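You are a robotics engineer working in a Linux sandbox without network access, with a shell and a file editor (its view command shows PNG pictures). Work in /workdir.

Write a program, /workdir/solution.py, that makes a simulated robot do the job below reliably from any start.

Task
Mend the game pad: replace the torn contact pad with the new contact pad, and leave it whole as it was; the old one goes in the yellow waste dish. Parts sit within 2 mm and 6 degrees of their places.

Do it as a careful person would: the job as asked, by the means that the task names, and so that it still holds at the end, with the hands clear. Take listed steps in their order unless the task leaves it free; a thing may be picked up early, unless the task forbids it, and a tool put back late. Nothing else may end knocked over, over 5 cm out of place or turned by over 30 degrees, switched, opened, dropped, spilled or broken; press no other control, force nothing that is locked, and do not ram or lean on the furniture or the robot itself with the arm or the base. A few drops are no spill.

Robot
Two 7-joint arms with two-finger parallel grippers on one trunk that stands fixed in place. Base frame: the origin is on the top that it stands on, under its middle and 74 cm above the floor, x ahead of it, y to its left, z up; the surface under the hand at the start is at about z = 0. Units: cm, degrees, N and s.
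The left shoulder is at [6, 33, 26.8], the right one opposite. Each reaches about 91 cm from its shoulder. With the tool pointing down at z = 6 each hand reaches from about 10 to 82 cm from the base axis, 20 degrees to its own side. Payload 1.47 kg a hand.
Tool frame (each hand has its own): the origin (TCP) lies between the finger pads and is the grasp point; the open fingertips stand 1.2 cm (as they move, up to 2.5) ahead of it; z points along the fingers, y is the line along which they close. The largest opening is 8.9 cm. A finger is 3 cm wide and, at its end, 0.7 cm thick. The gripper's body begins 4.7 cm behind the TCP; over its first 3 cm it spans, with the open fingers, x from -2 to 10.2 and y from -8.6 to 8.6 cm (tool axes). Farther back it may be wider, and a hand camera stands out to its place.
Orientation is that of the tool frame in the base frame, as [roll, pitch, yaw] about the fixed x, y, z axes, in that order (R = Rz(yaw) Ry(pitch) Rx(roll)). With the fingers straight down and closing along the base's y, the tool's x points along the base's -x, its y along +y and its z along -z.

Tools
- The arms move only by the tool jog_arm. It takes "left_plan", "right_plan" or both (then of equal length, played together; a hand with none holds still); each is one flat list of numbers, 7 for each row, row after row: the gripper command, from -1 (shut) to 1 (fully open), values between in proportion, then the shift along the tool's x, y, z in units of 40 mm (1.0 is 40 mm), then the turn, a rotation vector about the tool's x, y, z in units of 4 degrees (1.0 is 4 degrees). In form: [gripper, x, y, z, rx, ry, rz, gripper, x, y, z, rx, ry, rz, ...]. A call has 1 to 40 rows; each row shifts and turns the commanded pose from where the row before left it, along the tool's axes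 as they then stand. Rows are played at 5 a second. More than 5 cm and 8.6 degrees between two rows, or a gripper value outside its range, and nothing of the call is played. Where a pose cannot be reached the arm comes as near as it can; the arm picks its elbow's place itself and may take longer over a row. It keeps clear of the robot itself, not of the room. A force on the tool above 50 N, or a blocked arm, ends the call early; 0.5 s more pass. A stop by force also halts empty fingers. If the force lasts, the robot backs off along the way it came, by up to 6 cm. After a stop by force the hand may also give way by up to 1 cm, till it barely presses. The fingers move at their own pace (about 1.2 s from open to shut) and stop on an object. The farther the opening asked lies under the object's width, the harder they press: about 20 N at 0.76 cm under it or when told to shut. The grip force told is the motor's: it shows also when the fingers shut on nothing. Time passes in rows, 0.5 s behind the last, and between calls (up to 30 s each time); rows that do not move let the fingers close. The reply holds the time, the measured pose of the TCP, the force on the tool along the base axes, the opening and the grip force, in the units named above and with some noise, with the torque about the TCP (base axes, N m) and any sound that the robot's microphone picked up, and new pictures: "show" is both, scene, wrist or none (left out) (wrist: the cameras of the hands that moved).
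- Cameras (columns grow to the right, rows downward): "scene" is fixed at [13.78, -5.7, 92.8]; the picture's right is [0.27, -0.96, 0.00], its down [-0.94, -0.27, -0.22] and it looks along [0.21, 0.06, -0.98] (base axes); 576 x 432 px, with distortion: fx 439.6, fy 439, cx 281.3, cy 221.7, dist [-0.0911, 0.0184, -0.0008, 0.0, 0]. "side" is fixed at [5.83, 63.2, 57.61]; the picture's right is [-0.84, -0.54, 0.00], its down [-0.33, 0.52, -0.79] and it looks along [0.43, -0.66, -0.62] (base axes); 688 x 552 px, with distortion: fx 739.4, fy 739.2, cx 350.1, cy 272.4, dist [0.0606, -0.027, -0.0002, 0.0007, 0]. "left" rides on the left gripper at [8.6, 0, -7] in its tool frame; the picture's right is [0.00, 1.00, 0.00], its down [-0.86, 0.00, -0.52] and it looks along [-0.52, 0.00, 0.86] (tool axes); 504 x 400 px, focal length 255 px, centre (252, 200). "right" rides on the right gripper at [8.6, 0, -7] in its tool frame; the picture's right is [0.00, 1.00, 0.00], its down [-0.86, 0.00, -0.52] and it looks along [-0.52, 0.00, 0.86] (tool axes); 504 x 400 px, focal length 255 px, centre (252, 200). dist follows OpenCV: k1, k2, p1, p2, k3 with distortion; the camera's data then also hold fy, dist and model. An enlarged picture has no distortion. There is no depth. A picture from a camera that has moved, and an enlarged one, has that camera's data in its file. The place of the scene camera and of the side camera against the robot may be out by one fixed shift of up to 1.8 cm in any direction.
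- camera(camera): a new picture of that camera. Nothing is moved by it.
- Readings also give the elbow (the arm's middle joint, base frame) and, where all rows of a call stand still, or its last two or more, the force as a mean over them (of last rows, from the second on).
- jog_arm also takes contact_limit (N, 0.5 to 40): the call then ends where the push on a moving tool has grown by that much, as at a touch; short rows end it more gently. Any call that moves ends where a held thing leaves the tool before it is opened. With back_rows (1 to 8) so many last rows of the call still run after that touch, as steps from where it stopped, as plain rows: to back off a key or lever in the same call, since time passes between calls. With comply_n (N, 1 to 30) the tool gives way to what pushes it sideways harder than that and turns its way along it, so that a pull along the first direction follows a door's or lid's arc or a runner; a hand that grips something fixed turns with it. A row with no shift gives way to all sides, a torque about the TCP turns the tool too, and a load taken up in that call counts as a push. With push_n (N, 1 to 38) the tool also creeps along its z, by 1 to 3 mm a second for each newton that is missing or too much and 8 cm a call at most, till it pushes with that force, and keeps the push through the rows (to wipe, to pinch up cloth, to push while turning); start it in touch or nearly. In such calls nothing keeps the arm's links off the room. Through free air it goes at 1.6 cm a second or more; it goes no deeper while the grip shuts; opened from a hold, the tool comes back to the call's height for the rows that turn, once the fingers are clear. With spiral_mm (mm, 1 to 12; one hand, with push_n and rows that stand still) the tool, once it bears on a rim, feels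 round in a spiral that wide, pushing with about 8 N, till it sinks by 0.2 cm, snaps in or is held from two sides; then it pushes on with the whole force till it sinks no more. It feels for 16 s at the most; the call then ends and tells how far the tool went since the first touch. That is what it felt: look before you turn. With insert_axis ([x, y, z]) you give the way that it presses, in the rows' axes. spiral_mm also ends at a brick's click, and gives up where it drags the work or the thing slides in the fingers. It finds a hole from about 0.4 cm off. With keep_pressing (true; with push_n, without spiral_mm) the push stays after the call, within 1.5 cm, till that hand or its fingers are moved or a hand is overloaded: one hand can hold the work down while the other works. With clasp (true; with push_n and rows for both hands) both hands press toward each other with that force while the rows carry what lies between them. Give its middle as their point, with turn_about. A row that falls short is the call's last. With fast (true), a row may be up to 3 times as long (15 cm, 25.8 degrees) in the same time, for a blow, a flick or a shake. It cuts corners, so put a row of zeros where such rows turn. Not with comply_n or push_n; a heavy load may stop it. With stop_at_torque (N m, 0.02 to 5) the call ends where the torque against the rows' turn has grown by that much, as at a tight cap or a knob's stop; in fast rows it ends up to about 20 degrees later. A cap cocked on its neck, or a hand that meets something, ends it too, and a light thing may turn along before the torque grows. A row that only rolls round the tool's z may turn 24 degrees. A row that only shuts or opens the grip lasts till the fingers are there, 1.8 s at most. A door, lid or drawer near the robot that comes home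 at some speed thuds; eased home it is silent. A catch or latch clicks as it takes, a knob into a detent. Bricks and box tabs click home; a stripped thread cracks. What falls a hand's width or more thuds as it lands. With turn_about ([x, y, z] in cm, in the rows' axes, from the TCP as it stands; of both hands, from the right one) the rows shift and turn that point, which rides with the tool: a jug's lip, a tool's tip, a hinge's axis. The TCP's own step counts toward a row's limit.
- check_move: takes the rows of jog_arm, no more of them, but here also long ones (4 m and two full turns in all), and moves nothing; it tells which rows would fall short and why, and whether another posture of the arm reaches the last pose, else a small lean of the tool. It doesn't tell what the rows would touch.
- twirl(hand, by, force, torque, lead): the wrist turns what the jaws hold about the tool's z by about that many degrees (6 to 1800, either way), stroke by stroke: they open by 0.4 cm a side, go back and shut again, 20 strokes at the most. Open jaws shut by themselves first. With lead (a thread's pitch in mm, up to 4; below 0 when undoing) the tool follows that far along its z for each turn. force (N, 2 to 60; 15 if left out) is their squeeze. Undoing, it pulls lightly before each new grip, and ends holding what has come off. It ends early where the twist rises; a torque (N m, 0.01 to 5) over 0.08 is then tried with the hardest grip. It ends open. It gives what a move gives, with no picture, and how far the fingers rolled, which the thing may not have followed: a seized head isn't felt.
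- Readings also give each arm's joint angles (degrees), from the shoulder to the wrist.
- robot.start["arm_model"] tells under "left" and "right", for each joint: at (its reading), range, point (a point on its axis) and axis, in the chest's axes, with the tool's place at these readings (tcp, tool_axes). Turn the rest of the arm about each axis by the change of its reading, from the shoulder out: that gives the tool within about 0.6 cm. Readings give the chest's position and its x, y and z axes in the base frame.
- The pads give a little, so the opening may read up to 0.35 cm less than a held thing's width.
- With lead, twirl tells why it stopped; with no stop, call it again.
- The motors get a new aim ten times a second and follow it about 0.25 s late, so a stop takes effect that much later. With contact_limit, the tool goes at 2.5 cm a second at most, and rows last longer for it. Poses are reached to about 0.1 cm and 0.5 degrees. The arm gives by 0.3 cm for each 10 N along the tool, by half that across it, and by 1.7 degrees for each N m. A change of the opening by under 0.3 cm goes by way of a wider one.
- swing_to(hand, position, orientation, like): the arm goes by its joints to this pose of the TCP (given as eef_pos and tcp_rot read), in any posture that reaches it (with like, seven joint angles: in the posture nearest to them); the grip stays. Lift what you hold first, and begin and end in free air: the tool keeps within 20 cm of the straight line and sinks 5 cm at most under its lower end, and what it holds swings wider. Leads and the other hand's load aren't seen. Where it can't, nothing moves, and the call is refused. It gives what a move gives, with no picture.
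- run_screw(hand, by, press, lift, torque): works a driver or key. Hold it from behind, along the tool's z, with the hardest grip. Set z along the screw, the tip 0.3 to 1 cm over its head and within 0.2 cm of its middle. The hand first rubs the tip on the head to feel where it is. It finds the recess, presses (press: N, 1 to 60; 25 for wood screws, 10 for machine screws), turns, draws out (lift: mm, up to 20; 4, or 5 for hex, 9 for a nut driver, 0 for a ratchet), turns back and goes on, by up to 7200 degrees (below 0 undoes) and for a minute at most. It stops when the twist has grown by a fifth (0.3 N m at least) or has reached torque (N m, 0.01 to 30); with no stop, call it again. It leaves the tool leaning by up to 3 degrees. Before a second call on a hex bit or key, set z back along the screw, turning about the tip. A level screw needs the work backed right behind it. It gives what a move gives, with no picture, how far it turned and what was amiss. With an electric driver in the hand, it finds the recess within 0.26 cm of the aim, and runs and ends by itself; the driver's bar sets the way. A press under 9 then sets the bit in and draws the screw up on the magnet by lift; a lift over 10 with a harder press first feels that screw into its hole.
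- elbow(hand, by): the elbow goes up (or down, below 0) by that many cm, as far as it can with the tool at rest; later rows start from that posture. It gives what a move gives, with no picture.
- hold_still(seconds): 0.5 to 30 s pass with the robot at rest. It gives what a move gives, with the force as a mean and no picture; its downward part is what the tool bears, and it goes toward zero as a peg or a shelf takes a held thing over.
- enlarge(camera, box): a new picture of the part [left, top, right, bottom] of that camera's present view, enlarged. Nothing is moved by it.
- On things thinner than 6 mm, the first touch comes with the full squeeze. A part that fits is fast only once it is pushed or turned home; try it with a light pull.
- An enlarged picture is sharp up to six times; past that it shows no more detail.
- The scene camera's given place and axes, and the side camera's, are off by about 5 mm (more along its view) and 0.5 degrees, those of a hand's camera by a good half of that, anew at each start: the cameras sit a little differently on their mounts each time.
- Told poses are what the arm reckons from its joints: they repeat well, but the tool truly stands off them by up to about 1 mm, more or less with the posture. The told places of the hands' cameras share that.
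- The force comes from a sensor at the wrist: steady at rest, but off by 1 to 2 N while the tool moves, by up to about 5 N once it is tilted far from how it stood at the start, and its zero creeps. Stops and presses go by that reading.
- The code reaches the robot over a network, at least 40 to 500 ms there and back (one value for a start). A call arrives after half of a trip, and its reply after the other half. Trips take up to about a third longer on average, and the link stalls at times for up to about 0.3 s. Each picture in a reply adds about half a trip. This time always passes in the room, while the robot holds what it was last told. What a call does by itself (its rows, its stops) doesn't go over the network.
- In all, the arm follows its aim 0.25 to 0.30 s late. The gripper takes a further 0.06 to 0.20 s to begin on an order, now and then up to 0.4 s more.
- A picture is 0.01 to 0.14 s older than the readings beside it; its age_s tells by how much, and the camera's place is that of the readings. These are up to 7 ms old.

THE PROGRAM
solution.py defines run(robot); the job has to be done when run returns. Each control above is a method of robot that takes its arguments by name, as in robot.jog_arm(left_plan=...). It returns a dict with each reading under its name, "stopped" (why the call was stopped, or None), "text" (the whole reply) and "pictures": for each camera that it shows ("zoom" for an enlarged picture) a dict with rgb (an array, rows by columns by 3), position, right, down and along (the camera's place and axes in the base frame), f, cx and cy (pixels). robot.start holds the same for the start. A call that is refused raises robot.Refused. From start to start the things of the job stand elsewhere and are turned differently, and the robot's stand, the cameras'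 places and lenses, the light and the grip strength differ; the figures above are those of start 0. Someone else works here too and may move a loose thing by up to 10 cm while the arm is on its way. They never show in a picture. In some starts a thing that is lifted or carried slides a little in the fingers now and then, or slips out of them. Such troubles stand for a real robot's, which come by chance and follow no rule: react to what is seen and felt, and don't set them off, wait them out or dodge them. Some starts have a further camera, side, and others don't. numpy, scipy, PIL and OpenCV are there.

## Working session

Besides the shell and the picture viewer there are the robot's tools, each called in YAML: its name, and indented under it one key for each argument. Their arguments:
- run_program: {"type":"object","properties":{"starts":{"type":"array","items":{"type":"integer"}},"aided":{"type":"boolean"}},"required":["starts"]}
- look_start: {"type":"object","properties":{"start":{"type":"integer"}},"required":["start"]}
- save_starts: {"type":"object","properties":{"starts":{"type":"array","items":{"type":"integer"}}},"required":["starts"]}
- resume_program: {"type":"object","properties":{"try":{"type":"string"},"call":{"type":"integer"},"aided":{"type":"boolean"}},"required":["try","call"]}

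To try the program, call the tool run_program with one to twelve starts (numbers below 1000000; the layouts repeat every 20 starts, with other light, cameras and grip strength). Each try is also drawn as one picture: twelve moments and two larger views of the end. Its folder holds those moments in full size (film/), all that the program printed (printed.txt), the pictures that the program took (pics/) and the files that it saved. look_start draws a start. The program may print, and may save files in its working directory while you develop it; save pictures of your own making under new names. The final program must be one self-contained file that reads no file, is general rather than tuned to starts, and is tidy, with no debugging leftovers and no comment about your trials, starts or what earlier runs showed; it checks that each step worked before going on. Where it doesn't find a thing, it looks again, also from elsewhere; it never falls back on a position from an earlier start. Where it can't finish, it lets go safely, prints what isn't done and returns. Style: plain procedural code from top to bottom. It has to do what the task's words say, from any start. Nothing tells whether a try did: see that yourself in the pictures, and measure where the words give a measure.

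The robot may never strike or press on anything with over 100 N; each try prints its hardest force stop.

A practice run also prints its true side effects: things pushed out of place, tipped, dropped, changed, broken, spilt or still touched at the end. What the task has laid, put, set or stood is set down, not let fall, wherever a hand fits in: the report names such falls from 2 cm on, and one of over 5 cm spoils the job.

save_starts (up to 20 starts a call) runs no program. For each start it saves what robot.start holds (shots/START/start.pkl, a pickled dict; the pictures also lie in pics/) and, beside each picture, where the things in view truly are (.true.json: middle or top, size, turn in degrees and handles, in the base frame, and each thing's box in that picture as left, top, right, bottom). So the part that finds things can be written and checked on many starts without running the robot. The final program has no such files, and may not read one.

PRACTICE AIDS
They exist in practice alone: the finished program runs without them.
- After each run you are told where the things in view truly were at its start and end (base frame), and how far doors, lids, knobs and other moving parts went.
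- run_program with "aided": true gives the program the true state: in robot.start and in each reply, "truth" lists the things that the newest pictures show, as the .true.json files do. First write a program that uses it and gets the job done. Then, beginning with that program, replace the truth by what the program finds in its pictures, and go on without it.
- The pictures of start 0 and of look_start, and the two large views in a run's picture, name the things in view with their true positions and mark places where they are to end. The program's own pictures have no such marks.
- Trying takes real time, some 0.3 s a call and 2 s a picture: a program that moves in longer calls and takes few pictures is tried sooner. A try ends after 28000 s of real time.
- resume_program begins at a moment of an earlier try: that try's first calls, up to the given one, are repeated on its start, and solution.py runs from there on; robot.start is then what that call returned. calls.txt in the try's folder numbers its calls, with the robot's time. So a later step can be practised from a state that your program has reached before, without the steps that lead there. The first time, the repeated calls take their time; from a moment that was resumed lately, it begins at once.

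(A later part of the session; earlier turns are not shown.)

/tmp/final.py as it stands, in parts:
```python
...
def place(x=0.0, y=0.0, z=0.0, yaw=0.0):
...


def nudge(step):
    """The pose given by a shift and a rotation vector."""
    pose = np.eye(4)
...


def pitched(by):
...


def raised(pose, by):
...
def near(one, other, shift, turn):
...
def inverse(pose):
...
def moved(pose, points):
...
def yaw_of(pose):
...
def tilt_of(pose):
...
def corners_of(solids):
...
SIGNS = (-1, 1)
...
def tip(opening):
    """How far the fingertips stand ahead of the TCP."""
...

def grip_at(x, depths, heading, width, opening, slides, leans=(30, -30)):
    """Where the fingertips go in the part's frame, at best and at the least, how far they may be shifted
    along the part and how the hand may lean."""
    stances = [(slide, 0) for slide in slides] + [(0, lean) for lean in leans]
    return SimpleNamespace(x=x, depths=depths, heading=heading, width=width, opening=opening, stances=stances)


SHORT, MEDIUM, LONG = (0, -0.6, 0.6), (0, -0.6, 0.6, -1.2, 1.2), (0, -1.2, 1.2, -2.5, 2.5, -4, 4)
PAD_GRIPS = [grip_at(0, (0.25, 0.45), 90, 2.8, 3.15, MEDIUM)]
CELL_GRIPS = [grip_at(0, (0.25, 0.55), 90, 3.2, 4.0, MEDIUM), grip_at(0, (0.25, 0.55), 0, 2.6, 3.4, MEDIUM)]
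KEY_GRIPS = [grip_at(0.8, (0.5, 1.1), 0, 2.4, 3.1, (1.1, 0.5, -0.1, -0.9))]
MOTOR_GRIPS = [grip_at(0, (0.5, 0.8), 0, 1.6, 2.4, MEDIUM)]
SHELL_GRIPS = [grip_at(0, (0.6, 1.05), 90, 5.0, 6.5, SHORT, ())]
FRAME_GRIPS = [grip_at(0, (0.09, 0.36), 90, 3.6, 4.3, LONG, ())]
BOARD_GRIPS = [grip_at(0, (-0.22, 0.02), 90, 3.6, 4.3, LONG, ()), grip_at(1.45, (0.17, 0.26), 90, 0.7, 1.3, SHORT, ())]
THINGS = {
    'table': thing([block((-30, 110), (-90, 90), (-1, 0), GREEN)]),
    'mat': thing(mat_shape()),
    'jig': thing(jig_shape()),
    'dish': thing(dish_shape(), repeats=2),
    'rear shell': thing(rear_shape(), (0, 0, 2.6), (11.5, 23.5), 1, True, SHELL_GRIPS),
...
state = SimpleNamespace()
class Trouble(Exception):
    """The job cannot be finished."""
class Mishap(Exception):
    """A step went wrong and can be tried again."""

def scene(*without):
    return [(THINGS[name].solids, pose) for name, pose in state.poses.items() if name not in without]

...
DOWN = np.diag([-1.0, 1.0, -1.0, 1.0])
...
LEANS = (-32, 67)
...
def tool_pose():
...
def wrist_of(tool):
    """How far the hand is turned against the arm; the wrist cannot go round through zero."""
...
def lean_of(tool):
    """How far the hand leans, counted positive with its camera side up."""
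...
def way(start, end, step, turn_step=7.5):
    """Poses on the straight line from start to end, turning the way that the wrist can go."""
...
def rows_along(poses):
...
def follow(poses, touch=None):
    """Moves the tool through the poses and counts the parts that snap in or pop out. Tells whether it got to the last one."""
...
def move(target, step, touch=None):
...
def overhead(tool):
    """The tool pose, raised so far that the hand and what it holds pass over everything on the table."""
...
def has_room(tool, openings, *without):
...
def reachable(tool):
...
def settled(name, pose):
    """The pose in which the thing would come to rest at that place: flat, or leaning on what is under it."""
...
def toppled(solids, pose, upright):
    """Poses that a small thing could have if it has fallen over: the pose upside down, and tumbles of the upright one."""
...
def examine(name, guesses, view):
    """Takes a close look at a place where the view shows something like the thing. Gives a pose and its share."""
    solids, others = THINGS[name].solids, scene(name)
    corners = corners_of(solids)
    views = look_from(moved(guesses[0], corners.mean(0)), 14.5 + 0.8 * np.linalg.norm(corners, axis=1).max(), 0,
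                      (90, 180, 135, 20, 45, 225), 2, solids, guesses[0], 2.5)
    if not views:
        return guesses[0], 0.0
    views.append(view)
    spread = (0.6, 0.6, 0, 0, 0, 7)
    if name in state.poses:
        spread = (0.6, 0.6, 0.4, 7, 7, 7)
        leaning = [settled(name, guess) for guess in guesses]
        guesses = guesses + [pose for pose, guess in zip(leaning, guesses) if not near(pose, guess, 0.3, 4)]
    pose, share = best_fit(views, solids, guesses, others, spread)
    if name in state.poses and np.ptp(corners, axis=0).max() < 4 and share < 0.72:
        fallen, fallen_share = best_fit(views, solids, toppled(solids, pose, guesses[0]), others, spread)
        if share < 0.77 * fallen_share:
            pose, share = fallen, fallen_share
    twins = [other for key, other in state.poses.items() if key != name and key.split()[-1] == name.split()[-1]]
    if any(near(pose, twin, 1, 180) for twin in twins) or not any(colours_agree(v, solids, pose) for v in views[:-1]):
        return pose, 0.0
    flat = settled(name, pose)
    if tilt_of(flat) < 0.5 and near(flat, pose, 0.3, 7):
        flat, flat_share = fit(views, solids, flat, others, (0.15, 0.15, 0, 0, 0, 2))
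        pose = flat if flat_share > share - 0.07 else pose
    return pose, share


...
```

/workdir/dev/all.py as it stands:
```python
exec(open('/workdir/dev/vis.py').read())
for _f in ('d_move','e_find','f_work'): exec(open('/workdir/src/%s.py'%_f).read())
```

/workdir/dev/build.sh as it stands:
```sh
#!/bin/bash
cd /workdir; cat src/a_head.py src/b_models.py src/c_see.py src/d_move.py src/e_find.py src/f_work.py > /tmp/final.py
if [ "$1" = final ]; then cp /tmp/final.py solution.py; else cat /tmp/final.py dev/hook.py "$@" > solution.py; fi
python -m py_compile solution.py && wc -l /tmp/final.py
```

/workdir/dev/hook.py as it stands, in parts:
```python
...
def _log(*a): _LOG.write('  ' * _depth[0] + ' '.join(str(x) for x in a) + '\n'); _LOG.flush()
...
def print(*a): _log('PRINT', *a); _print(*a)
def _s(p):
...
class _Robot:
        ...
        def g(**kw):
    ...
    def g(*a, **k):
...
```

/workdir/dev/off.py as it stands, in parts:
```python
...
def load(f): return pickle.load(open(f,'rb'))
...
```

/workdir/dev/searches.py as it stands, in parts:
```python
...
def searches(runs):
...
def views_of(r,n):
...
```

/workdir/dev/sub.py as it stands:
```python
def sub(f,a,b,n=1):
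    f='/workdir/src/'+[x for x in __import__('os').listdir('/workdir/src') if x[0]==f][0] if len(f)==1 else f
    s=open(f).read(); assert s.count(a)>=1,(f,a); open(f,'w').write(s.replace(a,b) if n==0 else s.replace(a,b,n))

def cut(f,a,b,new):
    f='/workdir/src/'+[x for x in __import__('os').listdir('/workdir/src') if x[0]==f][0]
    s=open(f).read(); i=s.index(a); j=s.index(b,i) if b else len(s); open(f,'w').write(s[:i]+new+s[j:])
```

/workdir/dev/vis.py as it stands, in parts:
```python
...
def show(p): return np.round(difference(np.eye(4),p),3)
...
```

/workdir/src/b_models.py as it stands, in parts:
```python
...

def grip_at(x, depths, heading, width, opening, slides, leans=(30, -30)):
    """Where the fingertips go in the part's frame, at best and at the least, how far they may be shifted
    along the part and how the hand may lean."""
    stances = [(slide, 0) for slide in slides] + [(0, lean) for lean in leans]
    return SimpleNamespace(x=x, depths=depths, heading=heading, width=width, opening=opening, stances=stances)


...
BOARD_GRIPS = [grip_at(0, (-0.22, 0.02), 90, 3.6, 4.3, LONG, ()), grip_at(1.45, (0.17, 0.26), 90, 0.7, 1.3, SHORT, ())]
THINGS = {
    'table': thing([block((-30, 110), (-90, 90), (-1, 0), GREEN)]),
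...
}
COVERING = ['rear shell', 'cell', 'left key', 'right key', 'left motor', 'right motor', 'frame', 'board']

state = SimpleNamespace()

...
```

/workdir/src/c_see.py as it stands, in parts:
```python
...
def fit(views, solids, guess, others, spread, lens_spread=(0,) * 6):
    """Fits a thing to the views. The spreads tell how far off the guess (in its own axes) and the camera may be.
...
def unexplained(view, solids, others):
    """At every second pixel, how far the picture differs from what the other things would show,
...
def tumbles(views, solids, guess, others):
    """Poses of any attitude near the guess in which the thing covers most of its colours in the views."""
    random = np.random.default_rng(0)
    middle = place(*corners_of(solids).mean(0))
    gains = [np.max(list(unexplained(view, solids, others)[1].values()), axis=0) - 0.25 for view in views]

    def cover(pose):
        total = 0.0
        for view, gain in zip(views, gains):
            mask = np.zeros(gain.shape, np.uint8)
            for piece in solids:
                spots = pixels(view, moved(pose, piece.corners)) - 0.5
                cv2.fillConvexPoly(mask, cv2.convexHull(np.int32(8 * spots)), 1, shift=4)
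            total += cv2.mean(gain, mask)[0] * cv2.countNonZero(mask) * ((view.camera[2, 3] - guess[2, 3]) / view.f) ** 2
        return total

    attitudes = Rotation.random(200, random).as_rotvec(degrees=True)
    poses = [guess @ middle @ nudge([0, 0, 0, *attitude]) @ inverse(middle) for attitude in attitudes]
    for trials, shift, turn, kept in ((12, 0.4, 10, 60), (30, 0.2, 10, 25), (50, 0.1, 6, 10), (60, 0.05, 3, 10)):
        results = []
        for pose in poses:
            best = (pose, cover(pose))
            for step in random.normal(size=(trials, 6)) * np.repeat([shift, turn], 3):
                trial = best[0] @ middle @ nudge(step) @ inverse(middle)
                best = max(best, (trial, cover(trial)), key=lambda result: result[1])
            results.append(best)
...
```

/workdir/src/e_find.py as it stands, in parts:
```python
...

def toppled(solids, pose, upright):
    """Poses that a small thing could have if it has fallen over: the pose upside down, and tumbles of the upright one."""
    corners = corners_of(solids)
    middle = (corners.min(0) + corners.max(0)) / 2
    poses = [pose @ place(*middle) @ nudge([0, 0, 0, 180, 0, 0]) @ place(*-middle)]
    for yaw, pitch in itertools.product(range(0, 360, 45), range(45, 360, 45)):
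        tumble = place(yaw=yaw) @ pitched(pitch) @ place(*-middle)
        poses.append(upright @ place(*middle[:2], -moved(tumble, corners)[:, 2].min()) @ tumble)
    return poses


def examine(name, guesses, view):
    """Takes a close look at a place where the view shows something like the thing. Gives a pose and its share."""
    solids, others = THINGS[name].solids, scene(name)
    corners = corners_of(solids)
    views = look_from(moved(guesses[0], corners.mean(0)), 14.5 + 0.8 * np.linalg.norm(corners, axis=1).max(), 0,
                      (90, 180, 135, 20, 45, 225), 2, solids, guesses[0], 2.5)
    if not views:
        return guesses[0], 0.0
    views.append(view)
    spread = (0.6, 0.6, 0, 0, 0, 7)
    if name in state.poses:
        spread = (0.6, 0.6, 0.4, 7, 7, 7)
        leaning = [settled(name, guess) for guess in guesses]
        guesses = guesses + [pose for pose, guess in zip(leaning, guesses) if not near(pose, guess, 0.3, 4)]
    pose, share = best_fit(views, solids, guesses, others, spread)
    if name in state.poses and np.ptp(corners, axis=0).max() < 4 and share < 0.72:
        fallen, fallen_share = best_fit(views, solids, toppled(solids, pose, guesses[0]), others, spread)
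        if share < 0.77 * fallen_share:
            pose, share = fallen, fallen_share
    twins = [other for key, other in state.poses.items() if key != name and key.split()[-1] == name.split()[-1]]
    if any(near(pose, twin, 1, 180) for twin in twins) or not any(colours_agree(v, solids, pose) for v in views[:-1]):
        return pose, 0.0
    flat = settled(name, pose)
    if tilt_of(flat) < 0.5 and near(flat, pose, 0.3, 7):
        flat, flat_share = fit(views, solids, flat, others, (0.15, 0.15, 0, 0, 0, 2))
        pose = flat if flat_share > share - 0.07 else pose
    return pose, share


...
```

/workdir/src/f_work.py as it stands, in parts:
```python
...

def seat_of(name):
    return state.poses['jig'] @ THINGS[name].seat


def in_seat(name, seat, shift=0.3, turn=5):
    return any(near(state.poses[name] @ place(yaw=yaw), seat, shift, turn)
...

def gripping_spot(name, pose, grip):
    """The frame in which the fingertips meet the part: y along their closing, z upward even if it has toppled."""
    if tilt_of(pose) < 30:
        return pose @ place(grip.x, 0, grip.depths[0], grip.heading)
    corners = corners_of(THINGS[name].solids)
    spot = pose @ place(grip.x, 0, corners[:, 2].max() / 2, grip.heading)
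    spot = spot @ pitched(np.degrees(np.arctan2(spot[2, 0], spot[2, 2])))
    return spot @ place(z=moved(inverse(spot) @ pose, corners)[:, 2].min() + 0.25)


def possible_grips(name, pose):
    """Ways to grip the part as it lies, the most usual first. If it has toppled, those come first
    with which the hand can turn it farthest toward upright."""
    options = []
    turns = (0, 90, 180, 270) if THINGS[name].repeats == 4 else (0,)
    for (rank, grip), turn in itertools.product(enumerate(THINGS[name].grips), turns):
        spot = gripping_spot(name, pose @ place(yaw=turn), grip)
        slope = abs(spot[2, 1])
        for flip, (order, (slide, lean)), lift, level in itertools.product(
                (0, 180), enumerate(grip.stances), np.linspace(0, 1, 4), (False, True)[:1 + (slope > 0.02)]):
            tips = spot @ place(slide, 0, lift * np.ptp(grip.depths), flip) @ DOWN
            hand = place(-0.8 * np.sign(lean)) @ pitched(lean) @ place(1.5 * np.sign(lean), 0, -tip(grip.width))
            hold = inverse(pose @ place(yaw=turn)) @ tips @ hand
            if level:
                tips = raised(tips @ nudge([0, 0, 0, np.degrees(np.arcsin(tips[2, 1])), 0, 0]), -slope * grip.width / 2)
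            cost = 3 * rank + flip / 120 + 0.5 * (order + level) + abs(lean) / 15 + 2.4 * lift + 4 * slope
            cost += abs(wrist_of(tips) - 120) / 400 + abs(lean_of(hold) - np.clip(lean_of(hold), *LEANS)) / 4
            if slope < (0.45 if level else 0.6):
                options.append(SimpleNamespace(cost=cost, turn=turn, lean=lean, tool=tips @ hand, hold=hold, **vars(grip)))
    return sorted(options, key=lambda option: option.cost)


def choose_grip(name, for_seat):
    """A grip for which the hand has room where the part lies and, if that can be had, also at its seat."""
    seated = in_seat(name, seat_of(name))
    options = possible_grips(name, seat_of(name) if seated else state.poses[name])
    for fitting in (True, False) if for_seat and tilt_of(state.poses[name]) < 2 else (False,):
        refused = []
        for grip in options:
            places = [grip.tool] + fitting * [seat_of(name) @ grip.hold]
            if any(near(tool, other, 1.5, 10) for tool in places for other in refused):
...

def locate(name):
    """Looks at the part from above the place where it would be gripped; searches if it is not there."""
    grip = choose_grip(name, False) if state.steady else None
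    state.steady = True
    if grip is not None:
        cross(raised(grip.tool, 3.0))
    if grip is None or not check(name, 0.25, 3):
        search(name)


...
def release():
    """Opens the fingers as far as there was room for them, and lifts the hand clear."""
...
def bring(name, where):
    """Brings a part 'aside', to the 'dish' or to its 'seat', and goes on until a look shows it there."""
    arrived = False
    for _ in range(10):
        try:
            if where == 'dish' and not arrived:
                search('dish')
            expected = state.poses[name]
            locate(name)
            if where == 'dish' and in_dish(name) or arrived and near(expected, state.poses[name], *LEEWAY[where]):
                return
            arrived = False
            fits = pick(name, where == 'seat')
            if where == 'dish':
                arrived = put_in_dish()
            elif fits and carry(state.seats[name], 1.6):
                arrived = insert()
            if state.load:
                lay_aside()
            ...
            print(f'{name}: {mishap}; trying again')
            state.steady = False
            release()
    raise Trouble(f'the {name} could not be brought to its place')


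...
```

View /workdir/pics/m.png

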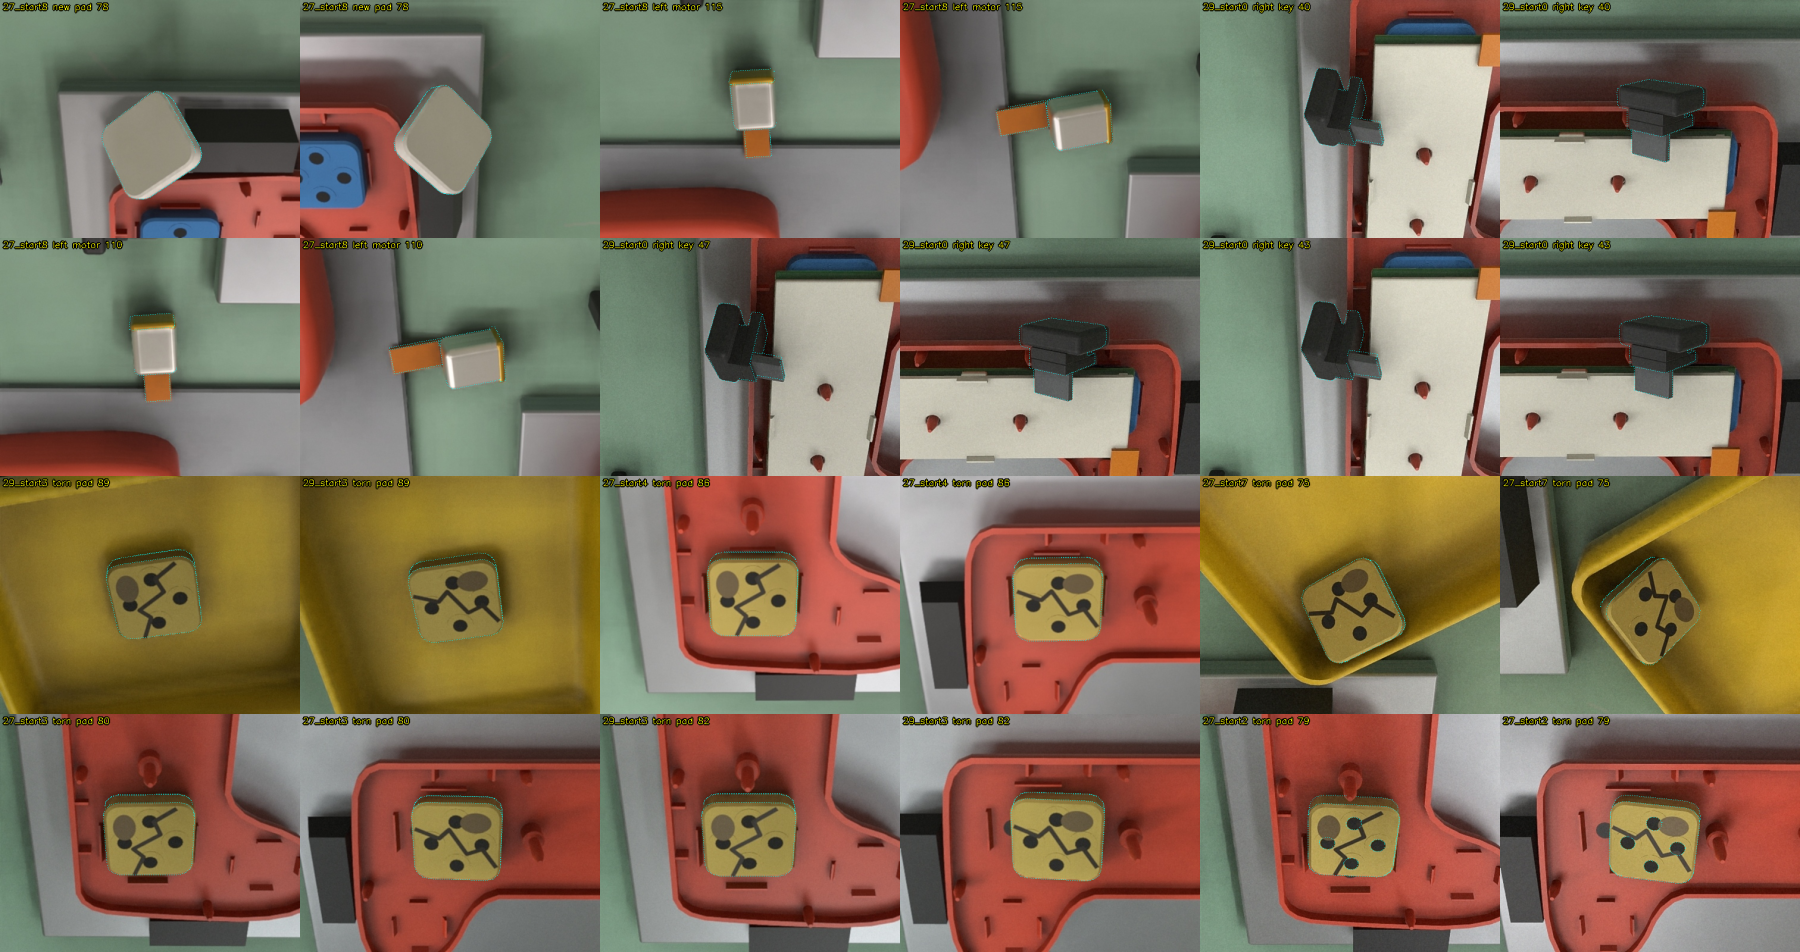

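```bash
cd /workdir; python - <<'E'
exec(open('dev/sub.py').read())
sub('c', "    attitudes = Rotation.random(200, random).as_rotvec(degrees=True)\n",
         "    attitudes = np.r_[Rotation.random(160, random).as_rotvec(degrees=True), random.normal(0, 25, (40, 3))]\n")
sub('c', """    gains = [np.max(list(unexplained(view, solids, others)[1].values()), axis=0) - 0.25 for view in views]
""", """    gains = [(np.max(list(unexplained(view, solids, others)[1].values()), axis=0) - 0.25)
             * ((view.camera[2, 3] - guess[2, 3]) / view.f) ** 2 for view in views]
""")
sub('c', "cv2.countNonZero(mask) * ((view.camera[2, 3] - guess[2, 3]) / view.f) ** 2", "cv2.countNonZero(mask)")
cut('e', 'def toppled(', 'def examine(', '''def turned_over(solids, pose):
    return pose @ nudge([0, 0, corners_of(solids)[:, 2].max(), 180, 0, 0])


def fallen(name, views, guess):
    """Fits for a part that may have fallen in any way. Those that are far from upright count less."""
    solids, others = THINGS[name].solids, scene(name)
    guesses = tumbles(views, solids, guess, others)
    for guess in guesses + [turned_over(solids, guess) for guess in guesses[:3]]:
        pose, share = fit(views, solids, guess, others, (0.15, 0.15, 0.15, 5, 5, 5))
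        if name in TWO_SIDED and tilt_of(pose) > 90:
            pose = turned_over(solids, pose)
        yield pose, share * (0.95 if tilt_of(pose) < 60 else 0.77)


''')
cut('e', "    if name in state.poses and np.ptp(corners", "    twins = ", """    if name in state.poses and THINGS[name].grips and share < 0.72:
        pose, share = max((pose, share), *fallen(name, views, guesses[0]), key=lambda result: result[1])
""")
sub('b', "'frame', 'board']\n", "'frame', 'board']\nTWO_SIDED = ['cell', 'torn pad']\n")

cut('b', 'def grip_at(', 'THINGS = {', '''def grip_at(spot, depths, heading, width, opening, slides, leans=(30, -30)):
    """Where the fingertips go in the part's frame, how deep at best and at the least, how far they may be
    shifted along the part and how the hand may lean."""
    stances = [(slide, 0) for slide in slides] + [(0, lean) for lean in leans]
    return SimpleNamespace(spot=spot, depths=depths, heading=heading, width=width, opening=opening, stances=stances)


SHORT, MEDIUM, LONG = (0, -0.6, 0.6), (0, -0.6, 0.6, -1.2, 1.2), (0, -1.2, 1.2, -2.5, 2.5, -3.3, 3.3, -4.2, 4.2)
PAD_GRIPS = [grip_at((0, 0), (0.25, 0.45), 90, 2.8, 3.15, MEDIUM)]
CELL_GRIPS = [grip_at((0, 0), (0.25, 0.55), 90, 3.2, 4.0, MEDIUM), grip_at((0, 0), (0.25, 0.55), 0, 2.6, 3.4, MEDIUM)]
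KEY_GRIPS = [grip_at((0.8, 0), (0.5, 1.1), 0, 2.4, 3.1, (1.1, 0.5, -0.1, -0.9)),
             grip_at((0.03, 0), (0.8, 1.2), 90, 2.3, 3.0, MEDIUM)]
MOTOR_GRIPS = [grip_at((0, 0), (0.5, 0.8), 0, 1.6, 2.4, MEDIUM), grip_at((0.84, 0), (0.5, 0.8), 90, 3.7, 4.4, MEDIUM)]
SHELL_GRIPS = [grip_at((0, 0), (0.6, 1.05), 90, 5.0, 6.5, SHORT, ())]
FRAME_GRIPS = [grip_at((0, 0), (0.09, 0.36), 90, 3.6, 4.3, LONG, ())] + [
    grip_at((1.73 * s, 0), (0.5, 0.56), 0, 1.0, 1.6, SHORT, ()) for s in SIGNS]
BOARD_GRIPS = [grip_at((0, 0), (-0.22, 0.02), 90, 3.6, 4.3, LONG, ()),
               grip_at((1.45, 0), (0.17, 0.26), 90, 0.7, 1.3, SHORT, ()),
               grip_at((1.45, 0), (0.17, 0.26), 0, 0.92, 1.5, SHORT, ()),
               grip_at((-1.0, -3.39), (0.17, 0.24), 0, 1.22, 1.8, SHORT, ())]
''')
cut('f', 'def gripping_spot(', 'def locate(', '''def gripping_spot(name, pose, grip):
    """The frame in which the fingertips meet the part: y along their closing, z upward even if it has toppled."""
    corners = corners_of(THINGS[name].solids)
    if tilt_of(pose) < (30 if np.ptp(corners[:, 1]) < 4 else 65):
        return pose @ place(*grip.spot, grip.depths[0], grip.heading)
    spot = pose @ place(*grip.spot, corners[:, 2].max() / 2, grip.heading)
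    spot = spot @ pitched(np.degrees(np.arctan2(spot[2, 0], spot[2, 2])))
    return spot @ place(z=moved(inverse(spot) @ pose, corners)[:, 2].min() + 0.25)


def possible_grips(name, pose):
    """Ways to grip the part as it lies, the most usual first and the very shallow ones last. If it slopes,
    the hand follows the slope wholly, by half or not at all. If it has toppled, those come first with which
    the hand can turn it farthest toward upright."""
    options, height = [], corners_of(THINGS[name].solids)[:, 2].max()
    turns = (0, 90, 180, 270) if THINGS[name].repeats == 4 else (0,)
    for (rank, grip), turn in itertools.product(enumerate(THINGS[name].grips), turns):
        spot = gripping_spot(name, pose @ place(yaw=turn), grip)
        slope, usual = np.degrees(np.arcsin(abs(spot[2, 1]))), np.ptp(grip.depths)
        lifts = [*np.linspace(0, usual, 4), usual + 0.08, usual + 0.2, usual + 0.4]
        askews = [askew for askew in (0, slope, slope / 2)[:1 + (slope > 1) + (slope > 10)] if slope - 37 < askew < 27]
        for flip, (order, (slide, lean)), lift, askew in itertools.product(
                (0, 180), enumerate(grip.stances), lifts, askews):
            tips = spot @ place(slide, 0, lift, flip) @ DOWN
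            hand = place(-0.8 * np.sign(lean)) @ pitched(lean) @ place(1.5 * np.sign(lean), 0, -tip(grip.width))
            hold = inverse(pose @ place(yaw=turn)) @ tips @ hand
            middle, sine = place(z=min(grip.depths[0] + lift - height / 2, 0)), np.sin(np.radians(askew))
            tips = tips @ middle @ nudge([0, 0, 0, askew * np.sign(tips[2, 1]), 0, 0]) @ inverse(middle)
            tool = raised(tips, -sine * grip.width / 2) @ hand
            cost = 4 * rank + flip / 120 + 0.5 * order + 0.5 * (askew > 0) + (abs(lean) + slope) / 15
            cost += 2.4 * lift / usual if lift <= usual else 12 + 20 * (lift - usual)
            cost += abs(wrist_of(tips) - 120) / 400 + abs(lean_of(hold) - np.clip(lean_of(hold), *LEANS)) / 4
            cost += 3 * sum(near(tool, failed, 0.5, 5) for failed in state.failed)
            options.append(SimpleNamespace(
                cost=cost, tool=tool, hold=hold, turn=turn, width=grip.width, opening=grip.opening + sine * height / 2,
                fits=rank < 2 and lean == 0 and lift <= usual))
    return sorted(options, key=lambda option: option.cost)


def choose_grip(name, for_seat):
    """A grip for which the hand has room where the part lies and, if that can be had, also at its seat."""
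    seated = in_seat(name, seat_of(name))
    options = possible_grips(name, seat_of(name) if seated else state.poses[name])
    for fitting in (True, False) if for_seat and tilt_of(state.poses[name]) < 2 else (False,):
        refused = []
        for grip in options:
            places = [grip.tool] + fitting * [seat_of(name) @ grip.hold]
            if fitting and not grip.fits or any(near(tool, other, 1.5, 10) for tool in places for other in refused):
                continue
            if all(has_room(tool, (grip.opening, grip.width), name) for tool in places):
                far = [tool for tool in places if not reachable(tool)]
                refused += far
                if not far:
                    grip.fits = fitting
                    grip.tool = state.poses[name] @ inverse(seat_of(name)) @ grip.tool if seated else grip.tool
                    return grip
    return None


''')
sub('f', "            state.steady = False\n            release()", "            state.steady = False\n            state.failed.append(state.aim)\n            release()")
sub('f', "    arrived = False\n    for _ in range(10):", "    arrived, state.failed = False, []\n    for _ in range(12):")
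E
cat > /tmp/g.py <<'E'
exec(open('/workdir/dev/all.py').read())
state.failed=[]; reachable=lambda t: 12<wrist_of(t)<325 and lean_of(t)>-40
for run,name,P in (('029_start1','frame',None),('029_start7','frame',None),('029_start8','board',None),('029_start0','right key',50)):
    e=pickle.load(open('/workdir/runs/%s/end.pkl'%run,'rb')); state.poses=e['poses']; state.strange=e['strange']
    if P:
        exec(open('/workdir/dev/searches.py').read()); reachable=lambda t: 12<wrist_of(t)<325 and lean_of(t)>-40; state.failed=[]
        top,vs=views_of(run,P); state.poses[name]=max(fallen(name,vs+[top],vs[-1].fits[0][1]),key=lambda r:r[1])[0]
    for k in range(4):
        t=time.time(); g=choose_grip(name,False)
        if g is None: print(run,None); break
        print(run,'cost %.1f w %.1f o %.2f'%(g.cost,g.width,g.opening),'hold',show(g.hold@DOWN).round(2),'lean %.0f roll %.0f'%(lean_of(g.tool),np.degrees(np.arcsin(g.tool[2,1]))),'%.1fs'%(time.time()-t)); state.failed.append(g.tool)
    state.failed=[]
E
python /tmp/g.py
```

```text
029_start1 cost 4.2 w 1.0 o 1.60 hold [-1.73  0.    2.98 -0.    0.   -0.  ] lean -16 roll 1 0.3s
029_start1 cost 4.7 w 1.0 o 1.60 hold [-2.33  0.    2.98 -0.    0.   -0.  ] lean -16 roll 1 0.4s
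029_start1 cost 5.2 w 1.0 o 1.60 hold [-1.13  0.    2.98 -0.    0.   -0.  ] lean -16 roll 1 0.5s
029_start1 cost 5.8 w 1.0 o 1.60 hold [ -1.73   0.     2.98   0.    -0.   180.  ] lean 16 roll -1 0.7s
029_start7 cost 4.2 w 1.0 o 1.60 hold [-1.73  0.    2.98 -0.    0.   -0.  ] lean -20 roll 0 0.2s
029_start7 cost 4.7 w 1.0 o 1.60 hold [-2.33  0.    2.98 -0.    0.   -0.  ] lean -20 roll 0 0.4s
029_start7 cost 5.2 w 1.0 o 1.60 hold [-1.13  0.    2.98 -0.    0.   -0.  ] lean -20 roll 0 0.5s
029_start7 cost 5.8 w 1.0 o 1.60 hold [ -1.73   0.     2.98   0.     0.   180.  ] lean 20 roll -0 0.6s
029_start8 cost 12.2 w 1.2 o 1.80 hold [-1.   -3.39  2.66  0.   -0.   -0.  ] lean 46 roll -0 0.6s
029_start8 cost 12.7 w 1.2 o 1.80 hold [-1.6  -3.39  2.66  0.   -0.   -0.  ] lean 46 roll -0 0.6s
029_start8 cost 13.2 w 1.2 o 1.80 hold [-0.4  -3.39  2.66  0.   -0.   -0.  ] lean 46 roll -0 0.6s
029_start8 cost 15.2 w 1.2 o 1.80 hold [-1.   -3.39  2.66  0.   -0.   -0.  ] lean 46 roll -0 0.6sTraceback (most recent call last):
  File "/tmp/g.py", line 7, in <module>
    top,vs=views_of(run,P); state.poses[name]=max(fallen(name,vs+[top],vs[-1].fits[0][1]),key=lambda r:r[1])[0]
           ~~~~~~~~^^^^^^^
  File "<string>", line 22, in views_of
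  File "<string>", line 61, in hv
IndexError: list index out of range
```

```bash
cd /workdir; python - <<'E'
exec(open('dev/sub.py').read())
sub('f', "fits=rank < 2 and lean == 0 and lift <= usual))", "fits=grip.heading == grips[0].heading and lean == 0 and lift <= usual))")
sub('f', "    options, height = [], corners_of(THINGS[name].solids)[:, 2].max()\n", "    options, grips, height = [], THINGS[name].grips, corners_of(THINGS[name].solids)[:, 2].max()\n")
sub('f', "enumerate(THINGS[name].grips), turns)", "enumerate(grips), turns)")
E
cat > /tmp/cfg2.py <<'E'

_b3 = bring
def bring(name, where):
    T = THINGS[name]; old = T.grips
    if name == 'torn pad':
        for n in ('left key', 'right motor'):
            THINGS[n].grips = THINGS[n].grips[1:]; _b3(n, 'aside')
        raise Trouble('test over')
    if name == 'frame': T.grips = old[1:]
    if name == 'board': T.grips = old[3:]
    try: _b3(name, where)
    except Trouble as e: print(e); T.grips = old; _b3(name, where)
    if name == 'board':
        T.grips = old[2:3]; _b3(name, where)
    T.grips = old
E
dev/build.sh /tmp/cfg2.py
```

```text
1283 /tmp/final.py
```

run_program:
  starts: [42]
  aided: true

```text
start 42: the program ran to its end; ended at 1047 s after 741 calls; force stops 0; side effects: none; picture: runs/031_start42/film.png
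truly, at the start (base frame, cm): new contact pad middle [38.5, 0.3, 0.3], turned 86.0 degrees; game pad front shell middle [25.2, 6.0, 2.9], turned -90.0 degrees; shoulder key middle [29.1, 9.8, 3.1], turned -90.0 degrees; shoulder key middle [29.1, 2.2, 3.1], turned -90.0 degrees; game pad rear shell middle [25.2, 6.0, 3.7], turned -90.0 degrees; yellow waste dish top [23.0, -10.9, 0.4], turned -161.0 degrees; game pad leaflet middle [53.6, 6.0, 13.3], turned -90.0 degrees; parts mat middle [27.2, 29.5, 0.6], turned -90.0 degrees; waste dish middle [23.0, -10.9, 1.2], turned -161.0 degrees
truly, at the end (base frame, cm): new contact pad middle [38.5, 0.3, 0.3], turned 86.0 degrees; arrow key rubber middle [27.0, 1.6, 2.5], turned -90.0 degrees; game pad board middle [28.4, 29.5, 1.4], turned -90.0 degrees; game pad front shell middle [25.2, 6.0, 2.9], turned -90.0 degrees; inner frame middle [13.6, 6.0, 0.3], turned -90.0 degrees; rumble motor middle [39.8, 15.9, 0.8], turned -90.0 degrees; rumble motor middle [40.5, -4.5, 0.8], turned -92.0 degrees; shoulder key middle [36.1, 12.0, 0.9], turned -89.0 degrees; shoulder key middle [33.6, -5.1, 0.9], turned -89.0 degrees; pouch cell middle [38.0, 6.1, 0.4], turned -90.0 degrees; game pad rear shell middle [36.8, 29.5, 1.5], turned -90.0 degrees; torn contact pad middle [27.0, 10.4, 2.5], turned -90.0 degrees; yellow waste dish top [23.0, -10.9, 0.4], turned -161.0 degrees; game pad leaflet middle [53.6, 6.0, 13.3], turned -90.0 degrees; waste dish middle [23.0, -10.9, 1.2], turned -161.0 degrees; parts mat middle [27.2, 29.5, 0.6], turned -90.0 degrees
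frame: the fingers do not hold it; trying again
frame: it slipped out of the fingers; trying again
frame: the fingers do not hold it; trying again
frame: the fingers do not hold it; trying again
frame: the fingers do not hold it; trying again
frame: the fingers do not hold it; trying again
frame: the fingers do not hold it; trying again
frame: the fingers do not hold it; trying again
frame: the fingers do not hold it; trying again
frame: the fingers do not hold it; trying again
frame: the fingers do not hold it; trying again
frame: the fingers do not hold it; trying again
the frame could not be brought to its place
board: the fingers do not hold it; trying again
board: the fingers do not hold it; trying again
board: the fingers met something; trying again
board: the fingers do not hold it; trying again
board: the fingers do not hold it; trying again
board: the fingers met something; trying again
board: the fingers do not hold it; trying again
board: the fingers do not hold it; trying again
board: the fingers do not hold it; trying again
board: the fingers met something; trying again
board: the fingers do not hold it; trying again
board: the fingers met something; trying again
the board could not be brought to its place
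board: the fingers do not hold it; trying again
board: the fingers do not hold it; trying again
Stopped: test over. Not done: put the torn pad in the dish; fit the new pad and close the game pad
```

```bash
cd /workdir; awk '/bring frame aside/,/END/' runs/031_start42/log.txt | cut -c1-135 | grep -v "LOW\|kept\|-> True$" | head -70
```

```text
bring frame aside t=172 j3=-4
  fit v042 frame share 0.73 (26.98 6.04 3.06 y0.1 t0.0) [0.02 0.04 0.00 | 0.0 0.0 -0.0]  
  pick frame False t=174 j3=-0
    move t=179 touch 4 ok off 0.06 -0.02 0.10 F [-0.2, 0.2, 0.2] o 1.6  
    fit v043 frame share 0.71 (26.99 6.05 3.06 y0.2 t0.0) [0.01 0.01 0.00 | 0.0 0.0 0.1]  
  PRINT frame: the fingers do not hold it; trying again
  search frame t=183 j3=-0
    fit v044 frame share 0.92 (26.96 6.02 3.62 y0.1 t6.7) [-0.03 -0.00 0.00 | 0.0 0.0 0.1]  
    fit v046 frame share 0.94 (26.95 6.00 3.02 y0.2 t1.2) [0.23 -0.65 -0.04 | 0.1 1.2 0.2]  
    fit v046 frame share 0.94 (26.95 6.00 3.02 y-179.8 t1.2) [-0.23 0.65 -0.04 | -0.1 -1.2 0.2]  
    fit v046 frame share 0.93 (26.95 6.00 3.02 y0.2 t1.2) [0.39 0.91 -0.04 | 0.3 1.2 -19.8]  
    fit v046 frame share 0.94 (26.95 6.00 3.02 y-179.8 t1.2) [-0.39 -0.91 -0.04 | -0.3 -1.2 -19.8]  
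    fit v046 frame share 0.94 (26.95 6.00 3.02 y0.2 t1.2) [0.23 -0.60 -0.55 | 5.7 1.2 0.2]  
    fit v046 frame share 0.94 (26.95 6.00 3.02 y-179.8 t1.2) [-0.23 0.60 -0.55 | -5.7 -1.2 0.2]  
    fit v046 frame share 0.56 (26.95 4.69 2.97 y0.1 t1.3) [-0.06 -0.25 -0.70 | 6.5 2.4 -19.8]  
    fit v046 frame share 0.65 (26.95 5.45 2.98 y-179.9 t1.4) [-0.20 -0.47 -0.61 | -6.6 -2.4 -19.8]  
    fit v046 frame share 0.94 (26.95 6.00 3.02 y-179.8 t1.2) [0.00 -0.00 -0.00 | -0.0 -0.0 -0.0]  
  pick frame False t=195 j3=30
    move t=209 touch 4 STOP off -0.03 0.03 0.06 F [0.1, 0.1, 0.6] o 1.6  
    fit v047 frame share 0.76 (26.94 6.02 3.02 y0.2 t1.2) [-0.01 0.02 0.00 | 0.0 -0.0 0.0]  
    move t=212 touch None STOP off 0.03 -0.02 0.09 F [0.4, 0.3, 0.7] o 0.16  stopped in row 1 (left hand): the held thing left the tool
  PRINT frame: it slipped out of the fingers; trying again
  search frame t=213 j3=8
    fit v048 frame share 0.86 (26.92 6.04 3.63 y0.4 t6.8) [-0.02 0.02 0.00 | -0.0 -0.0 0.3]  
    fit v050 frame share 0.94 (26.94 5.99 2.98 y0.0 t1.6) [0.29 -0.88 -0.08 | 0.3 1.6 0.0]  
    fit v050 frame share 0.94 (26.94 5.99 2.98 y-180.0 t1.6) [-0.29 0.88 -0.08 | -0.3 -1.5 0.0]  
    fit v050 frame share 0.93 (26.94 5.99 2.98 y0.0 t1.6) [0.43 0.83 -0.08 | 0.6 1.5 -20.0]  
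    fit v050 frame share 0.94 (26.94 5.99 2.98 y-180.0 t1.6) [-0.43 -0.83 -0.08 | -0.6 -1.5 -20.0]  
    fit v050 frame share 0.93 (26.94 5.99 2.98 y0.0 t1.5) [-0.23 -0.88 -0.92 | 0.3 33.7 -0.1]  
    fit v050 frame share 0.94 (26.94 5.99 2.98 y-180.0 t1.5) [0.23 0.88 -0.92 | -0.3 -33.7 -0.1]  
    fit v050 frame share 0.94 (26.94 5.99 2.98 y0.0 t1.6) [0.07 0.98 -0.84 | 6.7 25.8 -19.6]  
    fit v050 frame share 0.94 (26.94 5.99 2.98 y-180.0 t1.5) [-0.07 -0.98 -0.84 | -6.6 -25.8 -19.7]  
    fit v050 frame share 0.94 (26.94 5.99 2.98 y-180.0 t1.6) [0.00 -0.00 -0.00 | 0.0 -0.1 0.0]  
  pick frame False t=225 j3=40
    move t=234 touch 4 STOP off 0.03 -0.02 0.12 F [-0.2, 0.5, 1.1] o 1.57  
    fit v051 frame share 0.90 (26.97 5.94 2.98 y0.0 t1.6) [0.03 -0.04 0.00 | -0.0 -0.0 -0.0]  
  PRINT frame: the fingers do not hold it; trying again
  search frame t=238 j3=46
    fit v052 frame share 0.67 (26.96 6.10 3.78 y0.8 t9.3) [-0.01 0.20 0.00 | 0.0 -0.0 1.1]  
    fit v054 frame share 0.96 (26.94 5.99 3.02 y0.1 t1.3) [0.26 -0.77 -0.04 | 0.2 1.3 0.1]  
    fit v054 frame share 0.96 (26.94 5.99 3.02 y-179.9 t1.3) [-0.26 0.77 -0.04 | -0.2 -1.3 0.1]  
    fit v054 frame share 0.96 (26.94 5.99 3.02 y0.1 t1.3) [0.38 0.78 -0.04 | 0.4 1.2 -19.9]  
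    fit v054 frame share 0.96 (26.94 5.99 3.02 y-179.9 t1.3) [-0.38 -0.78 -0.04 | -0.4 -1.2 -19.9]  
    fit v054 frame share 0.96 (26.94 5.99 3.02 y0.1 t1.2) [-0.20 -0.77 -0.85 | 0.2 32.1 0.0]  
    fit v054 frame share 0.96 (26.94 5.99 3.02 y-179.9 t1.2) [0.20 0.77 -0.85 | -0.2 -32.1 0.0]  
    fit v054 frame share 0.96 (26.94 5.99 3.02 y0.1 t1.2) [0.29 0.92 -0.73 | 8.9 9.5 -19.8]  
    fit v054 frame share 0.67 (26.93 5.44 2.99 y-180.0 t1.4) [-0.09 -0.41 -0.82 | -8.9 -9.8 -19.8]  
    fit v054 frame share 0.96 (26.94 5.99 3.02 y0.1 t1.3) [0.00 0.00 0.00 | -0.0 -0.0 0.0]  
  pick frame False t=251 j3=23
    move t=260 touch 4 STOP off 0.01 -0.05 0.03 F [0.0, 0.6, 0.8] o 1.6  
    fit v055 frame share 0.88 (26.98 5.93 3.02 y0.0 t1.3) [0.04 -0.06 0.00 | 0.0 0.0 -0.0]  
  PRINT frame: the fingers do not hold it; trying again
  search frame t=264 j3=27
    fit v056 frame share 0.84 (26.96 6.19 3.65 y0.1 t7.7) [-0.02 0.25 0.00 | 0.0 -0.0 0.1]  
    fit v058 frame share 0.96 (26.95 5.98 3.01 y0.1 t1.3) [0.31 -0.73 -0.05 | 0.1 1.2 0.1]  
    fit v058 frame share 0.96 (26.95 5.98 3.01 y-179.9 t1.2) [-0.31 0.72 -0.05 | -0.1 -1.2 0.1]  
    fit v058 frame share 0.96 (26.95 5.98 3.01 y0.1 t1.3) [0.43 0.81 -0.05 | 0.3 1.2 -19.9]  
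    fit v058 frame share 0.96 (26.96 5.98 3.02 y-179.9 t1.2) [-0.43 -0.81 -0.04 | -0.3 -1.2 -19.9]  
    fit v058 frame share 0.96 (26.96 5.98 3.02 y0.1 t1.2) [-0.01 -0.73 -0.74 | 0.1 26.6 0.1]  
    fit v058 frame share 0.97 (26.96 5.98 3.02 y-179.9 t1.2) [0.01 0.72 -0.74 | -0.1 -26.6 0.1]  
    fit v058 frame share 0.96 (26.95 5.98 3.01 y0.1 t1.2) [0.41 0.96 -0.72 | 10.1 4.4 -19.8]  
    fit v058 frame share 0.96 (26.95 5.98 3.01 y-179.9 t1.2) [0.00 0.00 -0.00 | 0.0 -0.1 -0.0]  
  pick frame False t=277 j3=7
    move t=291 touch 4 STOP off 0.04 0.02 0.08 F [-0.2, 0.5, 1.1] o 1.64  
    fit v059 frame share 0.66 (26.99 6.04 3.01 y0.2 t1.2) [0.03 0.06 0.00 | -0.0 0.0 0.2]  
  PRINT frame: the fingers do not hold it; trying again
  search frame t=295 j3=-14
    fit v060 frame share 0.77 (26.95 6.04 3.59 y-0.2 t6.6) [-0.04 0.06 0.00 | 0.0 0.0 0.0]  
    fit v062 frame share 0.96 (26.95 5.98 3.04 y0.1 t1.4) [0.25 -0.79 -0.02 | 0.3 1.4 0.1]  
    fit v062 frame share 0.96 (26.95 5.98 3.04 y-179.9 t1.4) [-0.25 0.79 -0.02 | -0.3 -1.4 0.1]  
```

```bash
cd /workdir; tac runs/031_start42/log.txt | awk '{print} /bring board aside/{exit}' | tac | cut -c1-125 | grep "pick\|move\|PRINT\| o=\|like\|bring" | head -50
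```

```text
bring board aside t=920 j3=20
  pick board False t=924 j3=40
    move t=929 touch 4 ok off -0.03 -0.03 0.09 F [0.0, 0.1, 0.0] o 2.16  
  PRINT board: the fingers do not hold it; trying again
  pick board False t=946 j3=34
    move t=957 touch 4 ok off -0.01 -0.01 0.03 F [-0.1, -0.1, 0.3] o 2.09  
    -> False o=0.92 g=28 F=[-0.2, -0.2, 0.4] tool (29.30 29.38 3.89 y-178.5 t0.0)
        like v151 0.95 max 0.95 at 0.00
    move t=964 touch 3 STOP off 0.14 -0.01 0.72 F [0.6, -0.9, 2.5] o 0.0  
  PRINT board: the fingers do not hold it; trying again
  pick board False t=980 j3=31
    move t=992 touch 4 ok off -0.01 0.02 0.03 F [-0.5, -0.2, 1.2] o 2.09  
    -> False o=0.88 g=28 F=[-0.1, -0.3, 0.0] tool (30.49 29.44 3.88 y179.2 t0.1)
        like v157 0.94 max 0.94 at 0.00
    move t=999 touch 3 STOP off 0.02 0.03 0.60 F [-0.4, -0.2, 0.7] o 0.88  
bring left key aside t=1003 j3=33
  pick left key False t=1007 j3=36
    move t=1012 touch 4 ok off -0.00 -0.06 -0.02 F [-0.3, -0.2, 0.0] o 3.56  
    -> False o=2.29 g=25 F=[-0.4, -0.3, 0.0] tool (34.43 12.30 3.27 y89.9 t0.3)
        like v162 0.89 max 0.89 at 0.00
    move t=1021 touch 3 STOP off 0.01 0.03 0.61 F [-0.3, -0.4, 0.6] o 2.29  
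bring right motor aside t=1024 j3=40
  pick right motor False t=1027 j3=38
    move t=1032 touch 4 ok off 0.07 0.04 0.02 F [-0.4, 0.0, -0.1] o 5.0  
    -> False o=3.67 g=22 F=[-0.2, -0.2, 0.1] tool (39.87 -6.04 2.94 y91.1 t0.1)
        like v167 0.89 max 0.89 at 0.00
    move t=1040 touch 3 STOP off 0.06 -0.07 0.60 F [-0.1, -0.4, 0.3] o 3.67  
PRINT Stopped: test over. Not done: put the torn pad in the dish; fit the new pad and close the game pad
```

```bash
cd /workdir; python - <<'E'
exec(open('dev/sub.py').read())
cut('b', 'def grip_at(', 'THINGS = {', '''def grip_at(x, depths, heading, width, opening, slides, leans=(30, -30)):
    """Where the fingertips go in the part's frame, how deep at best and at the least, how far they may be
    shifted along the part and how the hand may lean."""
    stances = [(slide, 0) for slide in slides] + [(0, lean) for lean in leans]
    return SimpleNamespace(x=x, depths=depths, heading=heading, width=width, opening=opening, stances=stances)


SHORT, MEDIUM, LONG = (0, -0.6, 0.6), (0, -0.6, 0.6, -1.2, 1.2), (0, -1.2, 1.2, -2.5, 2.5, -3.3, 3.3, -4.2, 4.2)
PAD_GRIPS = [grip_at(0, (0.25, 0.45), 90, 2.8, 3.15, MEDIUM)]
CELL_GRIPS = [grip_at(0, (0.25, 0.55), 90, 3.2, 4.0, MEDIUM), grip_at(0, (0.25, 0.55), 0, 2.6, 3.4, MEDIUM)]
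KEY_GRIPS = [grip_at(0.8, (0.5, 1.1), 0, 2.4, 3.1, (1.1, 0.5, -0.1, -0.9)), grip_at(0, (0.8, 1.2), 90, 2.3, 3, MEDIUM)]
MOTOR_GRIPS = [grip_at(0, (0.5, 0.8), 0, 1.6, 2.4, MEDIUM), grip_at(0.84, (0.5, 0.8), 90, 3.7, 4.4, MEDIUM)]
SHELL_GRIPS = [grip_at(0, (0.6, 1.05), 90, 5.0, 6.5, SHORT, ())]
FRAME_GRIPS = [grip_at(0, (0.09, 0.36), 90, 3.6, 4.3, LONG, ())]
BOARD_GRIPS = [grip_at(0, (-0.22, 0.02), 90, 3.6, 4.3, LONG, ()), grip_at(1.45, (0.13, 0.24), 90, 0.7, 1.3, SHORT, ()),
               grip_at(1.45, (0.13, 0.24), 0, 0.92, 1.5, SHORT, ())]
''')
sub('f', "place(*grip.spot,", "place(grip.x, 0,", 0)
sub('e', """    flat = settled(name, pose)
    if tilt_of(flat) < 0.5""", """    flat = settled(name, pose)
    if 'jig' in state.poses and near(pose, seat_of(name), 0.3, 360):
        flat[:3, :3], flat[2, 3] = place(yaw=yaw_of(pose))[:3, :3], seat_of(name)[2, 3]
    if tilt_of(flat) < 0.5""")
sub('e', "    if 'jig' in state.poses and near(", "    if near(")
sub('e', """        flat[:3, :3], flat[2, 3] = place(yaw=yaw_of(pose))[:3, :3], seat_of(name)[2, 3]
""", """        flat = place(*pose[:2, 3], seat_of(name)[2, 3], yaw_of(pose))
""")
sub('f', """def seat_of(name):
    return state.poses['jig'] @ THINGS[name].seat


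""", "")
sub('b', "def scene(", """def seat_of(name):
    return state.poses['jig'] @ THINGS[name].seat


def scene(""")
E
cat > dev/inject.py <<'E'

# ---- fault injection: let the part go somewhere on its way
_armed = [None]; CHANCE = {}; TUMBLE = {}
_bring2 = bring
def bring(name, where):
    rng = np.random.default_rng([int(abs(state.poses['dish'][0, 3] * 7 + state.poses['dish'][1, 3]) * 1) + _SEED, len(name), ord(name[0]), ord(name[-1]), ord(where[0])])
    _armed[0] = (rng, False) if rng.uniform() < CHANCE.get((name, where), CHANCE.get(where, 0)) else None
    if rng.uniform() < TUMBLE.get((name, where), 0): _armed[0] = (rng, True)
    return _bring2(name, where)
_cross = cross
def cross(target):
    if not state.load or _armed[0] is None: return _cross(target)
    (rng, tumble), _armed[0] = _armed[0], None
    start, end = overhead(state.aim), overhead(target)
    if tumble and state.load == 'new pad': end = start
    poses = (way(state.aim, start, 1.5) + [start] if start[2, 3] > state.aim[2, 3] + 0.15 else []) + way(start, end, 3.0)
    if tumble:
        follow(poses); t = raised(end, 2.5) @ nudge([0, 0, 0, rng.uniform(-45, 45), 0, 0]) @ pitched(-rng.uniform(20, 65)); move(t, 2.0)
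        poses = [state.aim] * 5; k = 1
    else:
        poses = poses[-34:]; k = int(rng.integers(2, len(poses) + 3)); poses = (poses + [poses[-1]] * 5)[:k + 3]
    rows = rows_along(poses); g = (state.hold.width + 0.5) / 4.44 - 1
    for i in range(k, len(poses)): rows[7 * i] = g
    state.reading = state.robot.jog_arm(left_plan=rows); state.grip = g; state.aim = tool_pose()
    _log('INJECT drop', state.load, 'tumble' if tumble else '', _s(tool_pose() @ state.held), re.findall('heard:.*', state.reading['text']))
    raise Mishap('injected drop')
E
cat > /tmp/cfg.py <<'E'
_SEED = 1; TUMBLE = {('cell', 'aside'): .5, ('left key', 'aside'): .7, ('right key', 'aside'): .7, ('left motor', 'aside'): .7, ('right motor', 'aside'): .7, ('new pad', 'seat'): 1}
E
dev/build.sh dev/inject.py /tmp/cfg.py
```

```text
1281 /tmp/final.py
```

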